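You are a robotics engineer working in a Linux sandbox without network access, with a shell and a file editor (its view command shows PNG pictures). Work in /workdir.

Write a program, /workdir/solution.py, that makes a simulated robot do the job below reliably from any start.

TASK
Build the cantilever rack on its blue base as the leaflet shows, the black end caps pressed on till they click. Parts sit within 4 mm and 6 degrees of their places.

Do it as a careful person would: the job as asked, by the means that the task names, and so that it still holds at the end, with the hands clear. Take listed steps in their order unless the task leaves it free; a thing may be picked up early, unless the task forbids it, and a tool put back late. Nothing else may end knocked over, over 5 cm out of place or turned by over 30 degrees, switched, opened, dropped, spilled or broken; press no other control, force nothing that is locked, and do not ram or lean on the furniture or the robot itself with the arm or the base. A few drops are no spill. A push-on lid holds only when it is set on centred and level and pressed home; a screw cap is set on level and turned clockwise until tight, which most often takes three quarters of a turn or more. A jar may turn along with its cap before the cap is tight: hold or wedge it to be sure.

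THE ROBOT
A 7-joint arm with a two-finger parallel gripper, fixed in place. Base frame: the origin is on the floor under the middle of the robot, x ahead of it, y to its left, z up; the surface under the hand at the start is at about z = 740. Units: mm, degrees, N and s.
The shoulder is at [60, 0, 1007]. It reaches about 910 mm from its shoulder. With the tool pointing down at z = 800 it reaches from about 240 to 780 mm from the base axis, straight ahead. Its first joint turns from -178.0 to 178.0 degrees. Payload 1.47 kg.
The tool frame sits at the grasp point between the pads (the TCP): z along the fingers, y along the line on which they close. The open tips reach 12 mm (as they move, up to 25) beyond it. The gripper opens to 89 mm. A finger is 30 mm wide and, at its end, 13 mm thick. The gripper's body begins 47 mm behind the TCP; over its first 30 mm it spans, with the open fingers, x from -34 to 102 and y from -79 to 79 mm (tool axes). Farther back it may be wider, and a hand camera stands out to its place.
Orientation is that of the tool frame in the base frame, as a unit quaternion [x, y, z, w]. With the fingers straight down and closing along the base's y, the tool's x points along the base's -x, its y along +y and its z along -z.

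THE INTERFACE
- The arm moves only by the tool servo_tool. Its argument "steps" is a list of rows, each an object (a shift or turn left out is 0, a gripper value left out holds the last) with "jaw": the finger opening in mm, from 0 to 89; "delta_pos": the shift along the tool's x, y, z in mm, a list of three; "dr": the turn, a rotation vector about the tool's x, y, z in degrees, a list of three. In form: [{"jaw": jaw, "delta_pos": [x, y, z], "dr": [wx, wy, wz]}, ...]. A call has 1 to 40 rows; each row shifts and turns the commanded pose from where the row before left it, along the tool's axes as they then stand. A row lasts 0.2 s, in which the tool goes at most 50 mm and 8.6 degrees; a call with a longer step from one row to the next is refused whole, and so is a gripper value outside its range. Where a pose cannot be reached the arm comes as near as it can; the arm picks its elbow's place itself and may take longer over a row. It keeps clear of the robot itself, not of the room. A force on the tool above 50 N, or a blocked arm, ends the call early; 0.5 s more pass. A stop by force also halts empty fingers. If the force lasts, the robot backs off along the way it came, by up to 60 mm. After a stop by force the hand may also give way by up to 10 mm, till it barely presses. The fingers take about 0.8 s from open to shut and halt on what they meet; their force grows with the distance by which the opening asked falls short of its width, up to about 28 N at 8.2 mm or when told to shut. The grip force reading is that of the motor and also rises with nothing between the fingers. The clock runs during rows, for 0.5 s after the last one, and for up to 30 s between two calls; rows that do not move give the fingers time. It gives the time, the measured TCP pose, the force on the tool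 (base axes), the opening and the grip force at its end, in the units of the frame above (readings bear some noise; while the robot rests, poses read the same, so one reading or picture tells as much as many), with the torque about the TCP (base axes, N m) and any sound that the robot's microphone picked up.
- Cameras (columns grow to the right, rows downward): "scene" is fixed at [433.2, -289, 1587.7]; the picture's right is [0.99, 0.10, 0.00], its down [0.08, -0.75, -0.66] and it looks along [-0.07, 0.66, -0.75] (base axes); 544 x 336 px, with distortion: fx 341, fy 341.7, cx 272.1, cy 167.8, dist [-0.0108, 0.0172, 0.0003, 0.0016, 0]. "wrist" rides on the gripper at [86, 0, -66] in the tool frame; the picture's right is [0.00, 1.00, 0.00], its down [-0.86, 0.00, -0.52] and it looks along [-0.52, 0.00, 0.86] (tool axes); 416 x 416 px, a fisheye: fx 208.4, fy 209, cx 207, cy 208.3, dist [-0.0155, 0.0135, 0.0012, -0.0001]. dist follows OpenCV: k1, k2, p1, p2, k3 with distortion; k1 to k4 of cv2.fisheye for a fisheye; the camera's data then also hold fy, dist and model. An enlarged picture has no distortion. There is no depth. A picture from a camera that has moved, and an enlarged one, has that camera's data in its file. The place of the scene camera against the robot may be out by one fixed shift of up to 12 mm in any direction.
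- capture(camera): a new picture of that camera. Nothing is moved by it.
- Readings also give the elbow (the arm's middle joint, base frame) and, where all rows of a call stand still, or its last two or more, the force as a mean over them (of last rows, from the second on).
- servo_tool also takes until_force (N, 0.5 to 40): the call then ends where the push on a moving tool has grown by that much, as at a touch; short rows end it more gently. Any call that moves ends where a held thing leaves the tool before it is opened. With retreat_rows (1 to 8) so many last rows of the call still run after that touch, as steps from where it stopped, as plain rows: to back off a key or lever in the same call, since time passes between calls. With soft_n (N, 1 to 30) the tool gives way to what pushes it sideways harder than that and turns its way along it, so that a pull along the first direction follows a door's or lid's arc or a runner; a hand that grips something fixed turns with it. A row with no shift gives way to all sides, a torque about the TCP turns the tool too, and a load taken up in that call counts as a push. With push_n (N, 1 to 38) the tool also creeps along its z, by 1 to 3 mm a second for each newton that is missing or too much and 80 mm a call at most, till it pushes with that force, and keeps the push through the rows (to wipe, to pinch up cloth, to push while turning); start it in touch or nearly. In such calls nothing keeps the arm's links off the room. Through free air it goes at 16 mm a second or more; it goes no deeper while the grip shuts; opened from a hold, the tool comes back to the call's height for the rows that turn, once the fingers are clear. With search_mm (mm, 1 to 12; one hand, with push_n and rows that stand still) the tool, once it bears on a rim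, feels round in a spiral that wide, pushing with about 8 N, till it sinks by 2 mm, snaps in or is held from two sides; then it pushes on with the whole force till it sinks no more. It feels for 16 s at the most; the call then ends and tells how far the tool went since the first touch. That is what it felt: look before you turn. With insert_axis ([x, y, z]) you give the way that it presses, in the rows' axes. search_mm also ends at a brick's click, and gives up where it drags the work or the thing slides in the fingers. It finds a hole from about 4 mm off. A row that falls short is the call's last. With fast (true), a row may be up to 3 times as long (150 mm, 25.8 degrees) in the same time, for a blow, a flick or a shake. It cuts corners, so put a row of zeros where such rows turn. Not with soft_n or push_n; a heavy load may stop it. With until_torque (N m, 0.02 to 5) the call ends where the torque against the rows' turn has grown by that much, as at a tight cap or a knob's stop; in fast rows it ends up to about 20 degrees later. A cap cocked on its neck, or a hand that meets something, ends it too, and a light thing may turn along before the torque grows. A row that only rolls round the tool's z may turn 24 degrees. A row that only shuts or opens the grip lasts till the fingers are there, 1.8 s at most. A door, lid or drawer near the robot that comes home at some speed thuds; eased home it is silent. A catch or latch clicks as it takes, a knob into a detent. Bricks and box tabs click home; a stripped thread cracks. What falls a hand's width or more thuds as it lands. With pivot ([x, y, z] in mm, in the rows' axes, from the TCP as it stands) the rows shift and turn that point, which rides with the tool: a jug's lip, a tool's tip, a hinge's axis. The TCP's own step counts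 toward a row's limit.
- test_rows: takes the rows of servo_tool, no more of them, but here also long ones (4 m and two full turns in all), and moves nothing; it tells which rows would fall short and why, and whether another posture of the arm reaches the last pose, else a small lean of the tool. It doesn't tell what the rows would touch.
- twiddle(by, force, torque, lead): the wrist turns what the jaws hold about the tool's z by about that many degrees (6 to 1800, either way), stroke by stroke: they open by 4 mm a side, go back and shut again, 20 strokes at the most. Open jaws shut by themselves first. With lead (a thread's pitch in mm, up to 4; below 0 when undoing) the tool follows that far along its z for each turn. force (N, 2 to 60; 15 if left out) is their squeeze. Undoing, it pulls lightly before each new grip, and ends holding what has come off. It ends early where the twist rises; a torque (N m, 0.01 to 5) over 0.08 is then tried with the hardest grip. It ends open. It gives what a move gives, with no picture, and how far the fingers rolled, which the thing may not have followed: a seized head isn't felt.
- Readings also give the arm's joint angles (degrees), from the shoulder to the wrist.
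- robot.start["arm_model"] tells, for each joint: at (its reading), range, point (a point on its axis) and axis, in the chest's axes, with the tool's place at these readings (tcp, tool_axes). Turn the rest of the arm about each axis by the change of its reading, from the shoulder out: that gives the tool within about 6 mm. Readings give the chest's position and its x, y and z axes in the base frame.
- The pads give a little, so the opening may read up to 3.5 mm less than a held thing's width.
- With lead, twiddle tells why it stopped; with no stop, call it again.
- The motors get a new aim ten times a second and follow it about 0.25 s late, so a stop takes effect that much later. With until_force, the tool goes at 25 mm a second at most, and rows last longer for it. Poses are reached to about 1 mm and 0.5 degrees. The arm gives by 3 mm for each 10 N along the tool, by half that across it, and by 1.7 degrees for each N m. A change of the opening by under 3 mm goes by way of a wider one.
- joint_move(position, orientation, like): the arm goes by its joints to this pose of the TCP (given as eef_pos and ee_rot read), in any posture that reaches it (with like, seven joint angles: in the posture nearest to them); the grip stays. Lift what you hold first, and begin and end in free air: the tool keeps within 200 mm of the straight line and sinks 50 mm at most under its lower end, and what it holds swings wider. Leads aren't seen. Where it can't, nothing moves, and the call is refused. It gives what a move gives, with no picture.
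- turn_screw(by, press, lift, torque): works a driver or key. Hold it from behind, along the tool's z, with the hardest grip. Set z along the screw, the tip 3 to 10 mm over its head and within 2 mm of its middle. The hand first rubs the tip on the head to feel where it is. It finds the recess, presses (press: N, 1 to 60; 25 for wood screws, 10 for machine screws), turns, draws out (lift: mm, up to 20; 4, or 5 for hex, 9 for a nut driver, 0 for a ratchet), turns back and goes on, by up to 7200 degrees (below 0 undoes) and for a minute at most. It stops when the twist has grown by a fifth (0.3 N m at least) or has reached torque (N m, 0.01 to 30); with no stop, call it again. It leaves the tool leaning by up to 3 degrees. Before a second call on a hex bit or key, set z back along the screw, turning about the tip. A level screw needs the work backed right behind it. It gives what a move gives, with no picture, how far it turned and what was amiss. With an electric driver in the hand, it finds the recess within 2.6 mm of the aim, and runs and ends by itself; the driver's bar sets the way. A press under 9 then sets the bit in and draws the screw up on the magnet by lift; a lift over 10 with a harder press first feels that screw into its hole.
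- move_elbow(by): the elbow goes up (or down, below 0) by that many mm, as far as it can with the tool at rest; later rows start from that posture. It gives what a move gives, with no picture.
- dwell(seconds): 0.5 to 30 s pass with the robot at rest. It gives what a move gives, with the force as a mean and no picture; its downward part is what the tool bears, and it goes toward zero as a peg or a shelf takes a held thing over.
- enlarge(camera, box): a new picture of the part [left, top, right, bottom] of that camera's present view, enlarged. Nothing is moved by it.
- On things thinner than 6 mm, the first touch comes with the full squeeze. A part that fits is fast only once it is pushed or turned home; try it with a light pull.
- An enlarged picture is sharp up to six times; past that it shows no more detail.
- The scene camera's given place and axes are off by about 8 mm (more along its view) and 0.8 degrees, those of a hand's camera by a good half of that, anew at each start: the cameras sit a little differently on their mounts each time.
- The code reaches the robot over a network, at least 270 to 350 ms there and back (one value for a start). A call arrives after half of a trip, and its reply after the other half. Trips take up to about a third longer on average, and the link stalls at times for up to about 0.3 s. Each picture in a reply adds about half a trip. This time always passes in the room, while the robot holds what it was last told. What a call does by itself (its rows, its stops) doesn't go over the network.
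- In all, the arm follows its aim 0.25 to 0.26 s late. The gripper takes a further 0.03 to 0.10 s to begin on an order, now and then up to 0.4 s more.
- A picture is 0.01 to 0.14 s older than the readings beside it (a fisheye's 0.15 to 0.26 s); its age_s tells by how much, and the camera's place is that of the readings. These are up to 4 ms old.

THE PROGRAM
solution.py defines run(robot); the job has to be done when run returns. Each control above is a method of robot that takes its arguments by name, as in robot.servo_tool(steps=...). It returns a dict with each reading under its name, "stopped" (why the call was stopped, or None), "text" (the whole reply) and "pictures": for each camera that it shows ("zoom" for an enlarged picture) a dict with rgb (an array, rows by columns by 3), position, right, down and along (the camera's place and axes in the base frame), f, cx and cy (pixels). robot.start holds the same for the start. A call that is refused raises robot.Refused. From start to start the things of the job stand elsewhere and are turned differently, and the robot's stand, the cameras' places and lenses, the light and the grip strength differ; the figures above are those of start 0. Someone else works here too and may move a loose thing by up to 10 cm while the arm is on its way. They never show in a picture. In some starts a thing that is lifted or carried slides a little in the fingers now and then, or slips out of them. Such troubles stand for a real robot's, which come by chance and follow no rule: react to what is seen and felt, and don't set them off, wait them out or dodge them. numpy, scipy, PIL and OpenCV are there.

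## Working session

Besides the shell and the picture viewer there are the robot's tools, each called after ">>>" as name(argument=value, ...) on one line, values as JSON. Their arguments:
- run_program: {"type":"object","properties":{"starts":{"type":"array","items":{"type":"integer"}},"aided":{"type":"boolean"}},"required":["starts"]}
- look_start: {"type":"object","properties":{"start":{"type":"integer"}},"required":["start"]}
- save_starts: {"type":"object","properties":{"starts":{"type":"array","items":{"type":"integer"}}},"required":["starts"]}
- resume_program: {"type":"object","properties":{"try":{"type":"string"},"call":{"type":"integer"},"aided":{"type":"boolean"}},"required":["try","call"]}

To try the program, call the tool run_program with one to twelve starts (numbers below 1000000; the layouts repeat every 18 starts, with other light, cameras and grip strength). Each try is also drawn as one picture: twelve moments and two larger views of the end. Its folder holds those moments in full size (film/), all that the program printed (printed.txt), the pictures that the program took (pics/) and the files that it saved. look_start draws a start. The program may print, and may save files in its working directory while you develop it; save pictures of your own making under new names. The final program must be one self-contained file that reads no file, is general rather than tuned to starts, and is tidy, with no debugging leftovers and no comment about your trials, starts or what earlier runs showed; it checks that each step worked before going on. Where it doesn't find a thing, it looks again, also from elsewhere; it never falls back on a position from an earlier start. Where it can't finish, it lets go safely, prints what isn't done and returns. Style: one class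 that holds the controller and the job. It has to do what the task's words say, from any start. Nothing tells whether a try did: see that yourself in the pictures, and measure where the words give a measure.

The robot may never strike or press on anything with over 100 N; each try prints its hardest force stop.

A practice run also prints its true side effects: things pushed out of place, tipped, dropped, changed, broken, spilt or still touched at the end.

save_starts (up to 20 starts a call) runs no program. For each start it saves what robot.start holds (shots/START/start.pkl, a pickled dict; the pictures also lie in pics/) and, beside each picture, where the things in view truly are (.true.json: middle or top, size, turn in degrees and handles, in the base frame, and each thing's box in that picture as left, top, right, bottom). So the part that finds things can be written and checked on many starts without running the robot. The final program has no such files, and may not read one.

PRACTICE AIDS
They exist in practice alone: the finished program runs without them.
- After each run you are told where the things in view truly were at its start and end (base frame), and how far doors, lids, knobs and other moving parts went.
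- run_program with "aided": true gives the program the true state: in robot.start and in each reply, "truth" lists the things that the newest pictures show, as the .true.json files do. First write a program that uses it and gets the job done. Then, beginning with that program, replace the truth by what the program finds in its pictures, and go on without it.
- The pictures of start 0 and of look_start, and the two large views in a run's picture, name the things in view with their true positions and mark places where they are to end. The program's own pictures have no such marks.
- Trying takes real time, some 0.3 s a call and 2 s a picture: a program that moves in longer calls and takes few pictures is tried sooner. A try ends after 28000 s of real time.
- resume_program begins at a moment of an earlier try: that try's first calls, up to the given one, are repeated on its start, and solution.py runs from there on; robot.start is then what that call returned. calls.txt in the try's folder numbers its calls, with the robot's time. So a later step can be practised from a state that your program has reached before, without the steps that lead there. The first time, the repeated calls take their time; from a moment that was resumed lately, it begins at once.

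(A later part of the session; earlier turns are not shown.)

```bash
cd /workdir/runs; for s in 90 81; do echo == $s; grep -v ' rack ' 016_start$s/log.txt | tr -s ' ' | cut -c1-150 | tail -32; done; for s in 74 86; do echo == $s; grep -v -e ' rack ' -e trim -e took -e confirm 016_start$s/log.txt | tr -s ' ' | cut -c1-130; done
```

```text
== 90
135 253s trim 2 [ 0.4 -0. 0.7] [-0. 0.1 -0.4]
136 255s in [-0.9 0.1 24.3 -0.4 -0.3 0.2] [-0.3 -1.1 0.4] [ 0. 0. -0.] stopped in row 4: 
137 264s search [-1.7 -0.2 19.3 -2. -3.9 -0.5] stopped in row 3: it sank and bears again, or is held from two sides; the commanded pose is now the mea
141 270s ODD {'1.14 times; it has an f, cx and cy of its own': ''}
141 271s plan arm 1.9 [136.8 703.6 773.1] [ 0. -10. 34.6] [-0. 0.3 -1. ] [ 83. 55. 0. 62. 2. 59. -151.]
146 278s ODD {'3.75 times; it has an f, cx and cy of its own': ''}
149 283s ODD {'2.60 times; it has an f, cx and cy of its own': ''}
149 284s confirm arm [-0.2 0.8 -0.3 0.1 2.5 -0.1] 0.88 [1. 1.]
151 287s trim 1 [-0.6 0.2 0.2] [ 0.4 0.1 -0. ]
152 288s took [ 0.2 0.6 -0.2 0.4 0.1 -0. ] 20.1 28.0
156 295s ODD {'2.03 times; it has an f, cx and cy of its own': ''}
156 295s grip arm [-0.9 -0.1 0.5 0.4 -0.5 0.1] 0.85
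156 296s plan arm 0.1 [194.4 434.3 799. ] [ -0. -10.6 34.8] [-0. 0.3 -1. ] [ 75. 2. 0. 143. -20. 23. -129.]
160 305s ODD {'2.22 times; it has an f, cx and cy of its own': ''}
160 305s grip arm [ 0.1 0. -0.3 0.3 -0.3 0.1] 0.68
161 307s trim 0 [-0.4 -0.6 0. ] [ 0.1 0.1 -0.1]
162 311s in [ 0.3 0.6 0.2 0.2 -0.1 0. ] [1.1 0.1 1.5] [ 0.1 -0.1 -0. ] stopped in row 10: 
166 316s ODD {'1.90 times; it has an f, cx and cy of its own': ''}
166 317s plan arm 5.1 [-12.2 468.8 746. ] [ 0. 2. 34.6] [-0. 0.3 -1. ] [ 68. 29. 30. 115. -8. 52. 38.]
171 323s ODD {'2.77 times; it has an f, cx and cy of its own': ''}
174 328s ODD {'2.36 times; it has an f, cx and cy of its own': ''}
174 328s confirm arm [ -1.1 -1.7 25.6 -179.6 0.1 -0.9] 0.77 [1. 0.9]
174 328s plan arm 5.2 [ 21.9 568.3 774.1] [ 0. 2. 34.6] [-0. 0.3 -1. ] [ 71. 31. 30. 108. -42. 46. -82.]
178 333s ODD {'2.79 times; it has an f, cx and cy of its own': ''}
181 338s ODD {'2.32 times; it has an f, cx and cy of its own': ''}
181 338s confirm arm [ 0.3 1. -0.7 0. -0.6 -0.1] 0.83 [1. 1.]
185 343s trim 3 [ 0.5 0.9 -1.2] [ 0.2 -0.3 -0. ]
186 345s took [-0.6 0.6 1.4 0.2 -0.3 -0. ] 19.8 28.3
190 351s ODD {'1.86 times; it has an f, cx and cy of its own': ''}
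190 351s grip arm [-0.4 -0.2 0.1 0.1 0. 0.1] 0.75
190 352s plan arm 3.0 [313.3 299.1 799.1] [-0.2 0.7 35.8] [-0. 0.3 -1. ] [ 78. -9. -30. 156. -19. 18. -156.]
191 355s STUCK the move was stopped (the held thing left the tool; the commanded pose is now the measured one)
== 81
4 5s ODD {'2.13 times; it has an f, cx and cy of its own': ''}
8 11s ODD {'2.13 times; it has an f, cx and cy of its own': ''}
11 18s ODD {'2.13 times; it has an f, cx and cy of its own': ''}
14 22s ODD {'2.15 times; it has an f, cx and cy of its own': ''}
14 23s mount [ 4.6 -0.2 0.1 0.3 0.2 0.1]
14 23s plan upright 2.1 [419.8 190.4 860. ] [ 0. 0. 87.2] [ 0. 0. -1.] [ 28. -11. 0. 132. -0. 59. -39.]
19 32s ODD {'1.15 times; it has an f, cx and cy of its own': ''}
23 39s ODD {'2.24 times; it has an f, cx and cy of its own': ''}
23 39s confirm upright [-0.1 -0.4 0.4 -0. -0.2 -0.8] 0.75 [0.9 0.7]
24 42s trim 0 [-0.6 -0.2 -0.2] [ 0.2 -0.1 -0.1]
25 44s took [-0.4 -0.4 0.2 0.2 -0.1 -0.1] 25.2 28.0
29 53s ODD {'1.27 times; it has an f, cx and cy of its own': ''}
29 53s grip upright [-2.2 0.8 2.6 0.9 0.6 0.2] 0.52
29 53s regrip upright [-2.2 0.8 2.6 0.9 0.6 0.2] 0.57
29 54s plan upright 0.0 [342.8 378.3 882.1] [ 1. -2.8 89.9] [-0. 0. -1.] [ 53. 1. -0. 115. 1. 65. 98.]
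32 64s ODD {'1.32 times; it has an f, cx and cy of its own': ''}
32 64s grip upright [-0.3 -0.1 0.5 -0. -0. -0. ] 0.39
32 64s regrip upright [-0.3 -0.1 0.5 -0. -0. -0. ] 0.44
34 69s trim 1 [-0.1 0. -0.3] [-0. -0. -0.2]
35 73s in [ 0.8 0.8 -2.5 -0. -0. -0.3] [-0.6 0.3 -2.5] [-0. 0. -0.] None 
39 78s ODD {'1.79 times; it has an f, cx and cy of its own': ''}
39 79s plan upright 15.1 [751.8 353.6 767.7] [ 0. 8. -10.] [-0. -1. -0.] [ 27. 66. -0. 50. -1. 49. -19.]
44 86s ODD {'1.14 times; it has an f, cx and cy of its own': ''}
47 90s ODD {'0.85 times; it has an f, cx and cy of its own': ''}
47 90s confirm upright [ 0.6 -0.4 0.3 -0.1 -0.2 3.2] 0.82 [1. 1.]
50 95s trim 2 [-0.1 0.6 -0.6] [-0. 0.1 -0. ]
51 96s took [ 0.2 -0.5 0.6 -0. 0.1 -0. ] 24.7 27.8
55 103s ODD {'0.47 times; it has an f, cx and cy of its own': ''}
55 103s grip upright [ -1.1 0. 2.7 0.1 -13.4 -0.1] 0.39
55 104s regrip upright [ -1.1 0. 2.7 0.1 -13.4 -0.1] 0.44
55 104s STUCK no plan
== 74
4 6s ODD {'2.13 times; it has an f, cx and cy of its own': ''}
7 11s ODD {'2.13 times; it has an f, cx and cy of its own': ''}
10 18s ODD {'2.13 times; it has an f, cx and cy of its own': ''}
13 23s ODD {'2.13 times; it has an f, cx and cy of its own': ''}
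13 23s mount [ 4.1 6.6 6. 0.1 -0.3 0.1]
13 23s plan upright 2.1 [594.9 84.1 860. ] [ 0. 0. 87.2] [ 0. 0. -1.] [ 9. 14. 0. 102. -0. 63. -114.]
18 32s ODD {'1.07 times; it has an f, cx and cy of its own': ''}
22 38s ODD {'2.27 times; it has an f, cx and cy of its own': ''}
28 53s ODD {'1.43 times; it has an f, cx and cy of its own': ''}
28 53s grip upright [-3. 1. 4.3 0.1 0.7 0.3] 0.55
28 53s regrip upright [-3. 1. 4.3 0.1 0.7 0.3] 0.6
28 54s plan upright 0.0 [430.8 346.3 882.1] [-1.1 3.4 90.9] [ 0. -0. -1.] [ 43. 8. -0. 105. -0. 67. -2.]
32 64s ODD {'1.35 times; it has an f, cx and cy of its own': ''}
32 64s grip upright [-1.2 0.1 -0.2 0. 0.5 -0.2] 0.52
32 65s regrip upright [-1.2 0.1 -0.2 0. 0.5 -0.2] 0.57
36 74s in [ 1.4 1.4 17.5 0.1 -0. 0.1] [-1.6 -1. -2.2] [ 0.1 -0.1 -0.1] stopped in row 10: 
37 79s search [ 2.5 -1.3 8.8 -0.5 0.5 -0. ] stopped in row 3: it sank and bears again, or is held from two sides; the commanded po
41 85s ODD {'1.87 times; it has an f, cx and cy of its own': ''}
41 86s plan upright 8.2 [487.1 172. 784.9] [ 0. 7.7 12. ] [-0. -1. -0.3] [ 21. 10. 0. 142. 28. 17. -67.]
46 92s ODD {'1.07 times; it has an f, cx and cy of its own': ''}
49 96s ODD {'0.84 times; it has an f, cx and cy of its own': ''}
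57 111s ODD {'0.47 times; it has an f, cx and cy of its own': ''}
57 111s grip upright [ 0.2 0.4 0.4 -0. 0.4 0.2] 0.69
57 111s plan upright 6.8 [564. 102. 860.] [-0.4 7.2 11.9] [-0. -1. -0.3] [-15. 41. -0. 96. 61. 96. 37.]
61 122s ODD {'0.47 times; it has an f, cx and cy of its own': ''}
61 122s grip upright [ 0.4 0.2 -0.8 0. -0.5 -0.1] 0.54
61 122s regrip upright [ 0.4 0.2 -0.8 0. -0.5 -0.1] 0.59
63 127s down [-0.9 -0.3 0.4 0.1 -0.3 0.1] [ 0.3 -0.4 -4.2]
65 130s plan upright 2.1 [564.8 102.5 860. ] [ 0. 0. 87.2] [ 0. 0. -1.] [ 11. 10. 0. 109. 0. 62. 90.]
72 139s ODD {'1.08 times; it has an f, cx and cy of its own': ''}
76 144s ODD {'2.34 times; it has an f, cx and cy of its own': ''}
84 157s ODD {'1.38 times; it has an f, cx and cy of its own': ''}
84 157s grip upright [-3.6 0.9 1.4 0.4 0.7 0.2] 0.51
84 158s regrip upright [-3.6 0.9 1.4 0.4 0.7 0.2] 0.56
84 158s plan upright 0.0 [303.7 473.8 882. ] [-1. 3.7 88.5] [ 0. -0. -1.] [ 63. 13. 0. 100. -0. 68. 18.]
88 166s ODD {'1.37 times; it has an f, cx and cy of its own': ''}
88 167s grip upright [-1.2 0.5 5.2 0.2 0.1 0.2] 0.54
88 167s regrip upright [-1.2 0.5 5.2 0.2 0.1 0.2] 0.59
90 174s in [ 0.3 -0.5 8.2 0.1 0. -0.2] [-0.3 1.3 -3.4] [ 0.1 -0.1 -0.1] stopped in row 12: 
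91 180s search [ 0.7 -3.9 -6.4 -1.3 -0.3 -0.3] stopped in row 3: it sank and bears again, or is held from two sides; the commanded
95 186s ODD {'1.74 times; it has an f, cx and cy of its own': ''}
95 187s plan tie 17.7 [466.1 509.2 762.1] [-35.8 0. 33.8] [ 0. 0. -1.] [ 54. 50. -0. 71. 0. 59. -59.]
100 195s ODD {'1.36 times; it has an f, cx and cy of its own': ''}
103 198s ODD {'1.53 times; it has an f, cx and cy of its own': ''}
105 204s STUCK the fingers met something on their way to the tie
105 204s plan tie 7.9 [465.9 508.6 762.6] [-35.8 0. 33.8] [ 0. 0. -1.] [ 54. 50. -0. 70. 1. 62. -81.]
109 208s ODD {'1.36 times; it has an f, cx and cy of its own': ''}
112 213s ODD {'1.40 times; it has an f, cx and cy of its own': ''}
119 226s ODD {'1.04 times; it has an f, cx and cy of its own': ''}
119 226s grip tie [-1.2 0.7 0.1 -0.1 -0.2 0.1] 0.67
119 227s plan tie 4.4 [381.7 424.5 816.5] [-37.3 -0.7 34.4] [-0. -0. -1.] [ 57. 21. -0. 110. 1. 49. -79.]
122 233s ODD {'1.10 times; it has an f, cx and cy of its own': ''}
122 233s grip tie [-1.3 -0.1 0.1 -0. 0.1 0. ] 0.58
124 237s in [ 1.1 0.6 21.5 0.2 -0.1 -0. ] [ 0.6 -0.3 -0.4] [ 0. 0. -0.] stopped in row 5: 
125 244s search [ 1.4 1.2 -1.1 0. -0.4 -0. ] stopped in row 3: it sank and bears again, or is held from two sides; the commanded p
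129 249s ODD {'1.07 times; it has an f, cx and cy of its own': ''}
129 251s plan tie 17.4 [660.9 376.3 746.9] [ 0. 20.8 13. ] [-0. -1. 0.] [31. 61. 0. 57. 1. 62. 62.]
133 257s ODD {'2.01 times; it has an f, cx and cy of its own': ''}
136 260s ODD {'0.67 times; it has an f, cx and cy of its own': ''}
143 272s ODD {'0.68 times; it has an f, cx and cy of its own': ''}
143 272s grip tie [-1.1 0.7 0. 0.1 -0.1 0.1] 0.72
143 277s plan tie 14.8 [654. -42. 840.] [ 0.5 21.1 12.3] [-0. -1. 0.] [ 22. 45. -0. 108. -93. 88. 153.]
147 291s ODD {'0.68 times; it has an f, cx and cy of its own': ''}
147 291s grip tie [ 0.3 -0. 0.1 0.2 -0.1 -0. ] 0.69
149 294s down [-0.4 0.9 -0.6 0.1 0. -0. ] [ 0.2 -0.5 0.5]
151 297s plan tie 4.6 [654.2 -40.9 840. ] [ 4.1 0. 37.1] [-0.3 0. -1. ] [-20. 23. 0. 133. 126. 59. 20.]
156 306s ODD {'1.35 times; it has an f, cx and cy of its own': ''}
159 310s ODD {'0.84 times; it has an f, cx and cy of its own': ''}
167 323s ODD {'0.91 times; it has an f, cx and cy of its own': ''}
167 323s grip tie [-1.7 0.9 -2.1 -0.1 -1.2 -0.3] 0.72
167 324s plan tie 0.1 [381.7 424.6 916.5] [ 2.9 -0.9 35.3] [-0.3 -0. -1. ] [ 46. 12. -0. 106. 18. 63. -97.]
171 336s ODD {'0.90 times; it has an f, cx and cy of its own': ''}
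171 336s grip tie [-1. -0.1 1.4 -0. 1.4 0.2] 0.71
175 345s in [ 0.3 -0.2 -0.7 0.6 0.1 0.2] [1.4 2.1 2.4] [ 0.1 -0. -0. ] None 
179 351s ODD {'0.87 times; it has an f, cx and cy of its own': ''}
179 351s plan arm 4.4 [ 78.9 649.4 750.1] [ 0. 2. 34.6] [-0. 0.3 -1. ] [ 59. 41. 30. 106. -75. 18. -117.]
184 358s ODD {'2.61 times; it has an f, cx and cy of its own': ''}
187 363s ODD {'2.10 times; it has an f, cx and cy of its own': ''}
194 376s ODD {'1.60 times; it has an f, cx and cy of its own': ''}
194 376s grip arm [-2.8 0.8 0.5 0. -0.2 0.1] 0.72
194 377s plan arm 1.1 [259.7 430. 799.1] [ 0.8 -0.7 34.3] [-0. 0.3 -1. ] [ 66. 6. 0. 139. -14. 22. -147.]
198 386s ODD {'1.71 times; it has an f, cx and cy of its own': ''}
198 386s grip arm [ 0. 0.1 -0.2 0. 0. -0.1] 0.7
201 395s in [-0.3 1.8 -0.9 0.4 -0. 0.3] [1.4 1.4 2.1] [ 0.2 -0.1 0. ] None 
205 402s ODD {'1.59 times; it has an f, cx and cy of its own': ''}
205 404s plan arm 10.0 [172.7 720. 755. ] [ 0. 2.5 19.9] [-0. -0.5 -0.9] [ 79. 66. 0. 48. 9. 61. 125.]
209 411s ODD {'2.61 times; it has an f, cx and cy of its own': ''}
213 417s ODD {'1.97 times; it has an f, cx and cy of its own': ''}
220 429s ODD {'1.31 times; it has an f, cx and cy of its own': ''}
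220 429s grip arm [-1. 0.7 1.3 -0.1 -0.4 0. ] 0.81
220 432s plan arm 8.7 [654. -42. 750.3] [-0.7 3.4 20.5] [-0. -0.5 -0.9] [ -0. 39. 0. 95. -19. 48. -73.]
225 446s ODD {'1.50 times; it has an f, cx and cy of its own': ''}
225 446s grip arm [-0.2 -0. 0.1 0.1 -0.1 -0. ] 0.87
227 449s down [ 1.1 0.2 -0.6 -0.4 0.1 0.3] [ 0.4 -0.1 0.8]
229 452s plan arm 5.5 [655.1 -41.8 750.3] [ 0. 6.8 18.7] [-0. 0.7 -0.7] [ -23. 57. -0. 77. 56. 82. -137.]
233 456s ODD {'2.60 times; it has an f, cx and cy of its own': ''}
238 464s ODD {'1.99 times; it has an f, cx and cy of its own': ''}
245 475s ODD {'1.55 times; it has an f, cx and cy of its own': ''}
245 475s grip arm [-1.8 0.7 2. 0.2 0.9 0.2] 0.71
245 476s plan arm 4.0 [386.9 302.5 799.1] [-0.8 7. 21.3] [ 0. 0.7 -0.7] [ 41. 14. 0. 161. -4. -39. 0.]
248 484s REFUSED 248 joint_move it found no way there; nothing moved [ 26. -17. -2. 171. -42. -21. 24.]
249 486s REFUSED 249 joint_move it found no way there; nothing moved [ 14. -31. -7. 173. -92. -22. 61.]
250 487s REFUSED 250 joint_move it found no way there; nothing moved [ 22. -17. -2. 173. -46. -23. 24.]
250 487s STUCK there is no free way
== 86
4 6s ODD {'2.13 times; it has an f, cx and cy of its own': ''}
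7 11s ODD {'2.13 times; it has an f, cx and cy of its own': ''}
10 18s ODD {'2.15 times; it has an f, cx and cy of its own': ''}
13 23s ODD {'2.14 times; it has an f, cx and cy of its own': ''}
13 23s mount [-1. 1.2 -6.6 -0. 0.1 -0. ]
13 23s plan upright 2.1 [544.4 24.2 860. ] [ 0. 0. 87.2] [ 0. 0. -1.] [ 3. 4. 0. 116. -1. 60. 144.]
17 30s ODD {'1.20 times; it has an f, cx and cy of its own': ''}
21 37s ODD {'2.36 times; it has an f, cx and cy of its own': ''}
27 50s ODD {'1.58 times; it has an f, cx and cy of its own': ''}
27 50s grip upright [-2.1 0.7 2.8 0.6 0.5 0.4] 0.72
27 51s plan upright 0.0 [302.4 403.6 882.2] [-0.9 2.3 89.3] [ 0. -0. -1.] [ 59. 1. 0. 115. -1. 65. 13.]
31 62s ODD {'1.55 times; it has an f, cx and cy of its own': ''}
31 62s grip upright [-1.2 -0. 2.4 -0.2 0.2 0.1] 0.51
31 62s regrip upright [-1.2 -0. 2.4 -0.2 0.2 0.1] 0.56
34 70s in [-0.4 -0. 15.9 -0.3 -0. -0.2] [-0.6 0.4 -4.6] [ 0.1 -0.1 -0.2] stopped in row 10: 
35 75s search [-0.1 -1. 8.8 -0.5 0.1 -0.5] stopped in row 3: it sank and bears again, or is held from two sides; the commanded pos
39 81s ODD {'2.01 times; it has an f, cx and cy of its own': ''}
39 82s plan upright 2.1 [502.6 -51.7 860. ] [ 0. 0. 87.2] [ 0. 0. -1.] [ -6. -4. 0. 125. -1. 59. 131.]
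44 89s ODD {'1.19 times; it has an f, cx and cy of its own': ''}
48 95s ODD {'2.34 times; it has an f, cx and cy of its own': ''}
54 106s ODD {'1.58 times; it has an f, cx and cy of its own': ''}
54 106s grip upright [-1.4 -0.3 2.6 -0.3 0.5 -0.1] 0.37
54 107s regrip upright [-1.4 -0.3 2.6 -0.3 0.5 -0.1] 0.42
54 107s plan upright 0.0 [431.4 278. 882.2] [ 0.3 1.2 89.6] [-0. -0. -1.] [ 37. -1. -0. 117. 0. 64. -9.]
57 115s ODD {'1.58 times; it has an f, cx and cy of its own': ''}
57 115s grip upright [-0.6 -0.4 4.8 -0.1 0.2 -0.1] 0.63
59 121s in [ 0.1 -0.3 6.9 -0.1 -0. 0.1] [-1.3 -1.1 -3. ] [-0. 0. 0.1] stopped in row 12: 
60 126s search [ 0.2 -0.5 -3.2 0.3 0. -0. ] stopped in row 3: it sank and bears again, or is held from two sides; the commanded po
64 132s ODD {'1.94 times; it has an f, cx and cy of its own': ''}
64 133s plan tie 17.2 [459.7 386.3 769.5] [-35.8 0. 33.8] [ 0. 0. -1.] [ 49. 44. 0. 79. -4. 77. -100.]
69 139s ODD {'1.51 times; it has an f, cx and cy of its own': ''}
72 143s ODD {'1.65 times; it has an f, cx and cy of its own': ''}
76 150s STUCK the fingers shut at 0 mm on the tie
76 151s plan tie 18.7 [459.4 384.7 770.8] [-35.8 0. 33.8] [ 0. 0. -1.] [ 50. 47. 0. 74. -4. 82. -99.]
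80 156s ODD {'1.49 times; it has an f, cx and cy of its own': ''}
83 160s ODD {'1.65 times; it has an f, cx and cy of its own': ''}
83 162s plan tie 18.7 [456.3 378.8 770.5] [-35.8 0. 33.8] [ 0. 0. -1.] [ 49. 46. 0. 76. -4. 81. -99.]
87 168s ODD {'1.49 times; it has an f, cx and cy of its own': ''}
90 173s ODD {'1.65 times; it has an f, cx and cy of its own': ''}
95 181s STUCK the fingers shut at 0 mm on the tie
95 182s plan tie 20.2 [456.2 378.9 770.4] [-35.8 0. 33.8] [ 0. 0. -1.] [ 49. 45. 0. 77. -4. 80. -99.]
99 187s ODD {'1.51 times; it has an f, cx and cy of its own': ''}
102 192s ODD {'1.65 times; it has an f, cx and cy of its own': ''}
102 193s plan tie 20.2 [454.2 373.9 770.5] [-35.8 0. 33.8] [ 0. 0. -1.] [ 50. 44. 0. 80. -5. 79. -101.]
106 198s ODD {'1.49 times; it has an f, cx and cy of its own': ''}
109 203s ODD {'1.65 times; it has an f, cx and cy of its own': ''}
114 212s STUCK the fingers shut at 0 mm on the tie
114 214s plan tie 21.7 [454.2 374.1 770.3] [-35.8 0. 33.8] [ 0. 0. -1.] [ 50. 43. 0. 81. -5. 78. -102.]
118 220s ODD {'1.49 times; it has an f, cx and cy of its own': ''}
121 225s ODD {'1.66 times; it has an f, cx and cy of its own': ''}
121 227s plan tie 21.7 [452.1 368.6 770.5] [-35.8 0. 33.8] [ 0. 0. -1.] [ 50. 42. 0. 82. -6. 78. -103.]
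125 233s ODD {'1.49 times; it has an f, cx and cy of its own': ''}
128 238s ODD {'1.66 times; it has an f, cx and cy of its own': ''}
133 245s STUCK the fingers shut at 0 mm on the tie
133 250s plan tie 23.2 [452. 369. 770.4] [-35.8 0. 33.8] [ 0. 0. -1.] [ 50. 42. 0. 83. -6. 77. -103.]
137 257s ODD {'1.49 times; it has an f, cx and cy of its own': ''}
140 262s ODD {'1.66 times; it has an f, cx and cy of its own': ''}
140 277s plan tie 28.8 [407. 624.1 764.1] [ -4.1 0. -11.1] [0.3 0. 1. ] [ 65. 58. -0. 63. -17. 54. -50.]
144 288s ODD {'2.12 times; it has an f, cx and cy of its own': ''}
147 292s ODD {'1.12 times; it has an f, cx and cy of its own': ''}
155 304s ODD {'0.66 times; it has an f, cx and cy of its own': ''}
155 304s grip tie [ 1.1 -0.9 -0.8 0.7 -5.9 0.8] 0.56
155 308s plan tie 26.9 [642. -48. 840.] [ -1.2 -0.8 -10.9] [ 0.2 -0. 1. ] [ -30. 60. -0. 73. 67. 101. -138.]
159 321s ODD {'0.67 times; it has an f, cx and cy of its own': ''}
159 321s grip tie [ 0.3 0. 0.8 0.3 -0.2 0. ] 0.43
159 322s regrip tie [ 0.3 0. 0.8 0.3 -0.2 0. ] 0.48
161 325s down [ 0.1 -1.4 -0.5 -0. -0.1 -0.1] [ 0.1 0. -0.4]
163 330s plan tie 18.1 [643.4 -48.6 840. ] [-11.3 0. 18.7] [ 0.7 0. -0.7] [ 12. 40. 0. 87. -44. 75. 127.]
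168 338s ODD {'1.49 times; it has an f, cx and cy of its own': ''}
172 344s ODD {'1.91 times; it has an f, cx and cy of its own': ''}
172 347s plan tie 17.9 [646.1 -45.2 839.9] [-11.3 0. 18.7] [ 0.7 0. -0.7] [ 12. 34. 0. 96. -50. 66. 124.]
179 357s ODD {'1.51 times; it has an f, cx and cy of its own': ''}
183 363s ODD {'1.91 times; it has an f, cx and cy of its own': ''}
189 375s ODD {'0.91 times; it has an f, cx and cy of its own': ''}
189 375s grip tie [-0.4 -0.2 0.5 0. 0.4 -0.1] 0.82
189 377s plan tie 16.2 [642. -48. 840.] [-11.3 0.2 18.8] [ 0.7 0. -0.7] [ -22. 39. -0. 87. 44. 75. -127.]
193 389s ODD {'0.87 times; it has an f, cx and cy of its own': ''}
193 389s grip tie [-0.3 0. -0.2 0. -0.3 0. ] 0.85
195 394s down [ 0.2 0.2 -0. -0.1 0.1 -0.1] [ 0. -0.3 -0.4]
197 396s plan tie 8.6 [642.2 -48. 840. ] [-35.8 0. 21. ] [ 0. 0. -1.] [ -32. 63. -0. 68. 72. 110. -134.]
202 404s ODD {'1.49 times; it has an f, cx and cy of its own': ''}
206 410s ODD {'1.59 times; it has an f, cx and cy of its own': ''}
213 421s ODD {'1.41 times; it has an f, cx and cy of its own': ''}
213 421s grip tie [-0.8 -0.2 0.5 0.2 0.2 -0. ] 0.63
213 421s plan tie 0.3 [381.2 355.5 916.7] [-37.4 0.2 21.9] [ 0. 0. -1.] [ 52. 4. 0. 117. -0. 59. -83.]
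217 429s ODD {'1.40 times; it has an f, cx and cy of its own': ''}
217 429s grip tie [-0.1 -0. 0.1 0.1 -0.4 -0. ] 0.59
220 436s in [ 1. -0. 20.6 -0.1 -0.2 -0.3] [-0.7 -1.2 -1.8] [-0. 0.1 -0. ] stopped in row 5: 
221 459s search [ 3. 0.8 -1.5 -0.2 -0.5 0.1] None
225 465s ODD {'1.07 times; it has an f, cx and cy of its own': ''}
225 466s plan arm 2.3 [206.7 605.5 774.1] [ 0. -10. 34.6] [-0. 0.3 -1. ] [ 79. 32. -0. 105. -16. 32. -135.]
230 472s ODD {'2.79 times; it has an f, cx and cy of its own': ''}
234 478s ODD {'2.51 times; it has an f, cx and cy of its own': ''}
241 492s ODD {'2.05 times; it has an f, cx and cy of its own': ''}
241 492s grip arm [-1.1 -0.1 0.6 -0. -0. 0. ] 0.64
241 493s plan arm 0.6 [259.2 359.2 799.2] [ -0.1 -11.3 35.2] [ 0. 0.3 -1. ] [ 62. -7. 0. 154. -13. 19. -153.]
245 502s ODD {'2.23 times; it has an f, cx and cy of its own': ''}
245 502s grip arm [ 0.5 -0. 3.4 0.1 2.8 -0.1] 0.81
247 510s in [-0.1 1. -0.6 0.5 0.1 0. ] [-0.1 -0.6 1.3] [ 0. -0. 0.] stopped in row 10: 
251 517s ODD {'1.96 times; it has an f, cx and cy of its own': ''}
251 517s plan arm 2.6 [151.6 504.5 774.1] [ 0. -10. 34.6] [-0. 0.3 -1. ] [82. 32. 0. 98. -4. 65. -7.]
256 526s ODD {'3.73 times; it has an f, cx and cy of its own': ''}
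259 530s ODD {'2.74 times; it has an f, cx and cy of its own': ''}
266 542s ODD {'2.20 times; it has an f, cx and cy of its own': ''}
266 542s grip arm [-1. -0.3 0.3 -0.4 -0.5 -0.1] 0.89
266 543s plan arm 1.1 [388.1 233.6 799.2] [ -0.4 -10.9 34.7] [ 0. 0.3 -1. ] [ 7. -9. 30. 156. 21. 18. 153.]
266 545s STUCK there is no free way
```

```bash
cd /workdir/dev; wc -l src/*.py *.py; cat src/a_geometry.py src/b_shapes.py
```

```text
   140 src/a_geometry.py
    81 src/b_shapes.py
   124 src/c_robot.py
   205 src/d_vision.py
   110 src/e_grasps.py
    26 src/f_class.py
   330 src/g_see.py
   242 src/h_move.py
   144 src/i_plan.py
   174 src/j_act.py
   103 base.py
     3 build.py
    14 dbg.py
    39 devrun.py
    32 dv.py
    38 gt.py
    17 lay.py
    82 meas.py
     8 mont.py
     9 plot.py
  1576 rack.py
    28 samp.py
     7 sol_build.py
    20 spy.py
    14 t1.py
    30 t2.py
    13 t3.py
    13 t4.py
    14 t5.py
    18 t_cap.py
    15 t_flat.py
    11 t_ik.py
    41 t_plan.py
    25 t_see.py
    10 t_view.py
  3756 total
"""Build the cantilever rack on its base, in the order of the leaflet.

The wrist camera finds every part, holder and obstacle by fitting its known shape to the pictures. Each
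part is then gripped in a way that suits its place in the rack (it is set down and gripped anew where it
lies badly), measured in the fingers, and fed into its place by sight and feel.

Lengths are in mm, angles in degrees and forces in N. A pose is a 4 x 4 matrix; so is a box, which maps the
cube from -1 to 1 to the space that it fills.
"""
from itertools import count, product
from types import SimpleNamespace

import cv2
import numpy as np
from scipy.cluster.vq import kmeans2
from scipy.sparse.csgraph import dijkstra
from scipy.spatial import ConvexHull
from scipy.spatial.transform import Rotation

TABLE_Z = 740.0
SHOULDER = np.array([60.0, 0.0, 1007.0])
UP = np.array([0.0, 0.0, 1.0])
CORNERS = np.array(list(product((-1.0, 1.0), repeat=3)))


# ---------------------------------------------------------------- poses and boxes

def frame(rotation=np.eye(3), position=(0, 0, 0)):
    pose = np.eye(4)
    pose[:3, :3], pose[:3, 3] = rotation, position
    return pose


def shift(x=0.0, y=0.0, z=0.0):
    return frame(position=(x, y, z))


def turn(x=0.0, y=0.0, z=0.0):
    """The pose that turns by this rotation vector."""
    return frame(cv2.Rodrigues(np.radians([x, y, z], dtype=float))[0])


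def inverse(pose):
    return np.linalg.inv(pose)


def moved(pose, points):
    return points @ np.swapaxes(pose[..., :3, :3], -1, -2) + pose[..., None, :3, 3]


def unit(vectors):
    return vectors / (np.linalg.norm(vectors, axis=-1, keepdims=True) + 1e-9)


def difference(a, b):
    """The shift and the rotation vector that take pose a to pose b, in the axes of a."""
    step = inverse(a) @ b
    return np.r_[step[:3, 3], Rotation.from_matrix(step[:3, :3]).as_rotvec(degrees=True)]


def stepped(pose, step):
    return pose @ shift(*step[:3]) @ turn(*step[3:])


def levelled(pose):
    """The same place and heading, flat on the table."""
    return shift(*pose[:2, 3], TABLE_Z) @ turn(z=np.degrees(np.arctan2(pose[1, 0], pose[0, 0])))


def azimuth(point):
    return np.degrees(np.arctan2(point[..., 1] - SHOULDER[1], point[..., 0] - SHOULDER[0]))


def radius(point):
    return np.linalg.norm(point[..., :2] - SHOULDER[:2], axis=-1)


def box(x, y, z):
    """The box that spans these ranges; a single number stands for a range about zero."""
    spans = np.array([(-s, s) if np.isscalar(s) else s for s in (x, y, z)], float)
    return frame(np.diag(np.ptp(spans, axis=1) / 2), spans.mean(1))


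def halves(boxes):
    return np.linalg.norm(boxes[..., :3, :3], axis=-2)


def box_distance(points, boxes):
    """How far each point is from each box (points by boxes); below zero inside."""
    size = halves(boxes)
    axes = boxes[:, :3, :3] / size[:, None]
    local = points @ axes.transpose(1, 0, 2).reshape(3, -1)
    out = np.abs(local.reshape(len(points), -1, 3) - np.einsum('mi,mij->mj', boxes[:, :3, 3], axes)) - size
    return np.linalg.norm(np.maximum(out, 0), axis=2) + np.minimum(out.max(2), 0)


def box_gaps(first, second):
    """The gap between the boxes of each pair, by separating axes; below zero where they overlap."""
    a, b = halves(first), halves(second)
    axes = np.swapaxes(first[:, :3, :3] / a[:, None], 1, 2)
    r = axes @ (second[:, :3, :3] / b[:, None])
    t = np.einsum('nij,nj->ni', axes, second[:, :3, 3] - first[:, :3, 3])
    q = np.abs(r)
    gap = np.maximum((np.abs(t) - a - np.einsum('nij,nj->ni', q, b)).max(1),
                     (np.abs(np.einsum('ni,nij->nj', t, r)) - b - np.einsum('ni,nij->nj', a, q)).max(1))
    after, before = [1, 2, 0], [2, 0, 1]
    across = (np.abs(t[:, before, None] * r[:, after] - t[:, after, None] * r[:, before])
              - a[:, after, None] * q[:, before] - a[:, before, None] * q[:, after]
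              - b[:, None, after] * q[:, :, before] - b[:, None, before] * q[:, :, after])
    length = np.sqrt(np.maximum(1 - r * r, 1e-9))
    return np.maximum(gap, np.where(length > 0.05, across / length, -np.inf).max((1, 2)))


def clearance(bodies, obstacles, enough):
    """The least gap between each body (a row of boxes) and the obstacles, or enough if it is wider."""
    result = np.full(len(bodies), float(enough))
    if len(bodies) == 0 or len(obstacles) == 0:
        return result
    flat = bodies.reshape(-1, 4, 4)
    centres, reach = flat[:, :3, 3], np.linalg.norm(halves(flat), axis=1) + enough
    low, high = (centres - reach[:, None]).min(0), (centres + reach[:, None]).max(0)
    extent = np.abs(obstacles[:, :3, :3]).sum(2)
    obstacles = obstacles[((obstacles[:, :3, 3] + extent > low) & (obstacles[:, :3, 3] - extent < high)).all(1)]
    for start in range(0, len(flat) if len(obstacles) else 0, 4000):
        some = slice(start, start + 4000)
        i, j = np.nonzero(box_distance(centres[some], obstacles) < reach[some, None])
        np.minimum.at(result, (i + start) // bodies.shape[1], box_gaps(flat[i + start], obstacles[j]))
    return result


def ray_hits(origin, targets, boxes):
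    """How far the ray towards each target goes before it enters each box (targets by boxes)."""
    local = inverse(boxes).astype(np.float32)
    start = local[:, :3, :3] @ origin.astype(np.float32) + local[:, :3, 3]
    pace = local[:, :3, :3] @ unit(targets - origin).T.astype(np.float32)
    pace[np.abs(pace) < 1e-9] = 1e-9
    middle, half = -start[..., None] / pace, 1 / np.abs(pace)
    enter, leave = (middle - half).max(1), (middle + half).min(1)
    return np.where((enter < leave) & (enter > 0), enter, np.inf).T


# ---------------------------------------------------------------- the things of the job

GREY, BLUE, GREEN, ORANGE, YELLOW, BLACK, WOOD, OTHER, PRINT, HIDDEN, CLAIMED = range(11)


def piece(colour, x, y, z, bevel=(0, 0), rounding=0.0, circular=False):
    """A convex piece: a box or an upright cylinder, with rounded edges or a bevel below and above."""
    bounds = box(x, y, z)
    size = halves(bounds) - rounding
    angles = np.arange(12) * np.pi / 6
    ring = 1.02 * np.c_[np.cos(angles), np.sin(angles)] if circular else CORNERS[::2, :2]
    levels = {(-size[2], bevel[0]), (bevel[0] - size[2], 0), (size[2] - bevel[1], 0), (size[2], bevel[1])}
    vertices = np.vstack([np.c_[ring * (size[:2] - inset), np.full(len(ring), h)] for h, inset in levels])
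    return SimpleNamespace(colour=colour, box=bounds, rounding=rounding, vertices=vertices + bounds[:3, 3])


def shape(pieces, spacing, count=1):
    """Points along the edges, on the faces and inside of a thing, by which it is matched to pictures."""
    boxes = np.array([p.box for p in pieces])
    edges, faces = [], []
    random = np.random.default_rng(0)
    for number, part in enumerate(pieces):
        hull = ConvexHull(part.vertices)
        for corners, neighbours, plane in zip(hull.points[hull.simplices], hull.neighbors, hull.equations):
            area = np.linalg.norm(np.cross(corners[1] - corners[0], corners[2] - corners[0])) / 2
            mix = random.dirichlet((1, 1, 1), int(np.ceil(area / (1.5 * spacing) ** 2)))
            faces += [np.r_[m @ corners, plane[:3], area / len(mix), number] for m in mix]
            for k, other in enumerate(hull.equations[neighbours]):
                if plane[:3] @ other[:3] < 0.999 and tuple(plane) < tuple(other):
                    a, b = corners[k - 1], corners[k - 2]
                    n = max(1, round(np.linalg.norm(b - a) / spacing))
                    edges += [np.r_[a + (b - a) * (i + 0.5) / n, unit(b - a), plane[:3], other[:3], number]
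                              for i in range(n)]
    edges, faces = np.array(edges), np.array(faces)
    colours = np.array([p.colour for p in pieces])
    volumes = halves(boxes).prod(1) * (colours == colours[0])
    owners = random.choice(len(pieces), 400, p=volumes ** 0.7 / (volumes ** 0.7).sum())
    inside = moved(boxes[owners], random.uniform(-0.7, 0.7, (400, 1, 3)))[:, 0]
    corners = moved(boxes, CORNERS).reshape(-1, 3)
    return SimpleNamespace(
        count=count, boxes=boxes, colours=colours, corners=corners, inside=inside,
        vertices=np.vstack([p.vertices for p in pieces]), rounding=np.array([p.rounding for p in pieces]),
        centre=volumes @ boxes[:, :3, 3] / volumes.sum(), reach=np.linalg.norm(corners, axis=1).max(),
        edge=edges[:, :3], tangent=edges[:, 3:6], sides=edges[:, 6:12].reshape(-1, 2, 3),
        edge_piece=edges[:, 12].astype(int),
        face=faces[:, :3], normal=faces[:, 3:6], area=faces[:, 6], face_piece=faces[:, 7].astype(int))


SPIGOTS = (-90, 90)
FRONT_POCKETS = (-80, -2, 76)
BACK_POCKETS = (-60, 40)
SHAPES = {
    'base': shape([piece(BLUE, (x - 16, x + 16), 80, (0, 22), rounding=1.5) for x in SPIGOTS]
                  + [piece(BLUE, 76, (y - 12.5, y + 12.5), (0, 21.3), rounding=1.5) for y in (-50, 50)]
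                  + [piece(GREY, (x - 10, x + 10), (40, 60), (22, 62), bevel=(0, 2)) for x in SPIGOTS], 7),
    'upright': shape([piece(BLUE, 12.5, 12.5, 120)]
                     + [piece(GREY, 12, (-23, -12.5), (z - 26, z)) for z in FRONT_POCKETS]
                     + [piece(GREY, 12, (12.5, 23), (z - 26, z)) for z in BACK_POCKETS], 5, count=2),
    'tie': shape([piece(GREEN, 100, 7.5, (5.5, 20.5))]
                 + [piece(GREEN, (x - 8, x + 8), (-7.5, -1.5), (-20.5, 5.5), bevel=(1.5, 0)) for x in SPIGOTS],
                 4, count=2),
    'arm': shape([piece(ORANGE, 10, (-49, 49), (3, 23)),
                  piece(ORANGE, 8, (43, 49), (-23, 3), bevel=(1.5, 0))], 3, count=6),
    'pin': shape([piece(YELLOW, 7, 7, (-5, 19), bevel=(0, 1.5), circular=True),
                  piece(YELLOW, 4, 4, (-19, -5), bevel=(1.5, 0), circular=True)], 2.5, count=6),
    'cap': shape([piece(BLACK, 12.5, 12.5, (-2.5, 9.5), bevel=(0, 2)),
                  piece(BLACK, 10, 10, (-9.5, -2.5), bevel=(1, 0))], 2.5, count=2),
    'arm holder': shape([piece(WOOD, 85, 135, (0, 8))]
                        + [piece(WOOD, 85, (y - 4, y + 4), (8, 36.5)) for y in (-77.2, -29.2, 57.8, 105.8)], 9),
    'tie holder': shape([piece(WOOD, 70, 48, (0, 8))]
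                        + [piece(WOOD, (x - 5, x + 5), 48, (8, 27.5)) for x in (-55, 55)], 6),
    'upright holder': shape([piece(WOOD, 85, 45, (0, 18))]
                            + [piece(WOOD, (x - 9, x + 9), 9, (18, 36)) for x in (-42, 42)], 6),
    'pin holder': shape([piece(WOOD, 65, 45, (0, 22))], 6),
    'leaflet': shape([piece(PRINT, 210, (0, 297), (-3, 0))], 12),
}
LEAFLET_LEAN = shift(z=5) @ turn(x=60)
LEAFLET_BACK = inverse(LEAFLET_LEAN) @ np.array([box(210, (30 * k + 10, 190), (0, 52 * k + 10)) for k in range(1, 5)])
PARTS = ('upright', 'tie', 'arm', 'pin', 'cap')
```

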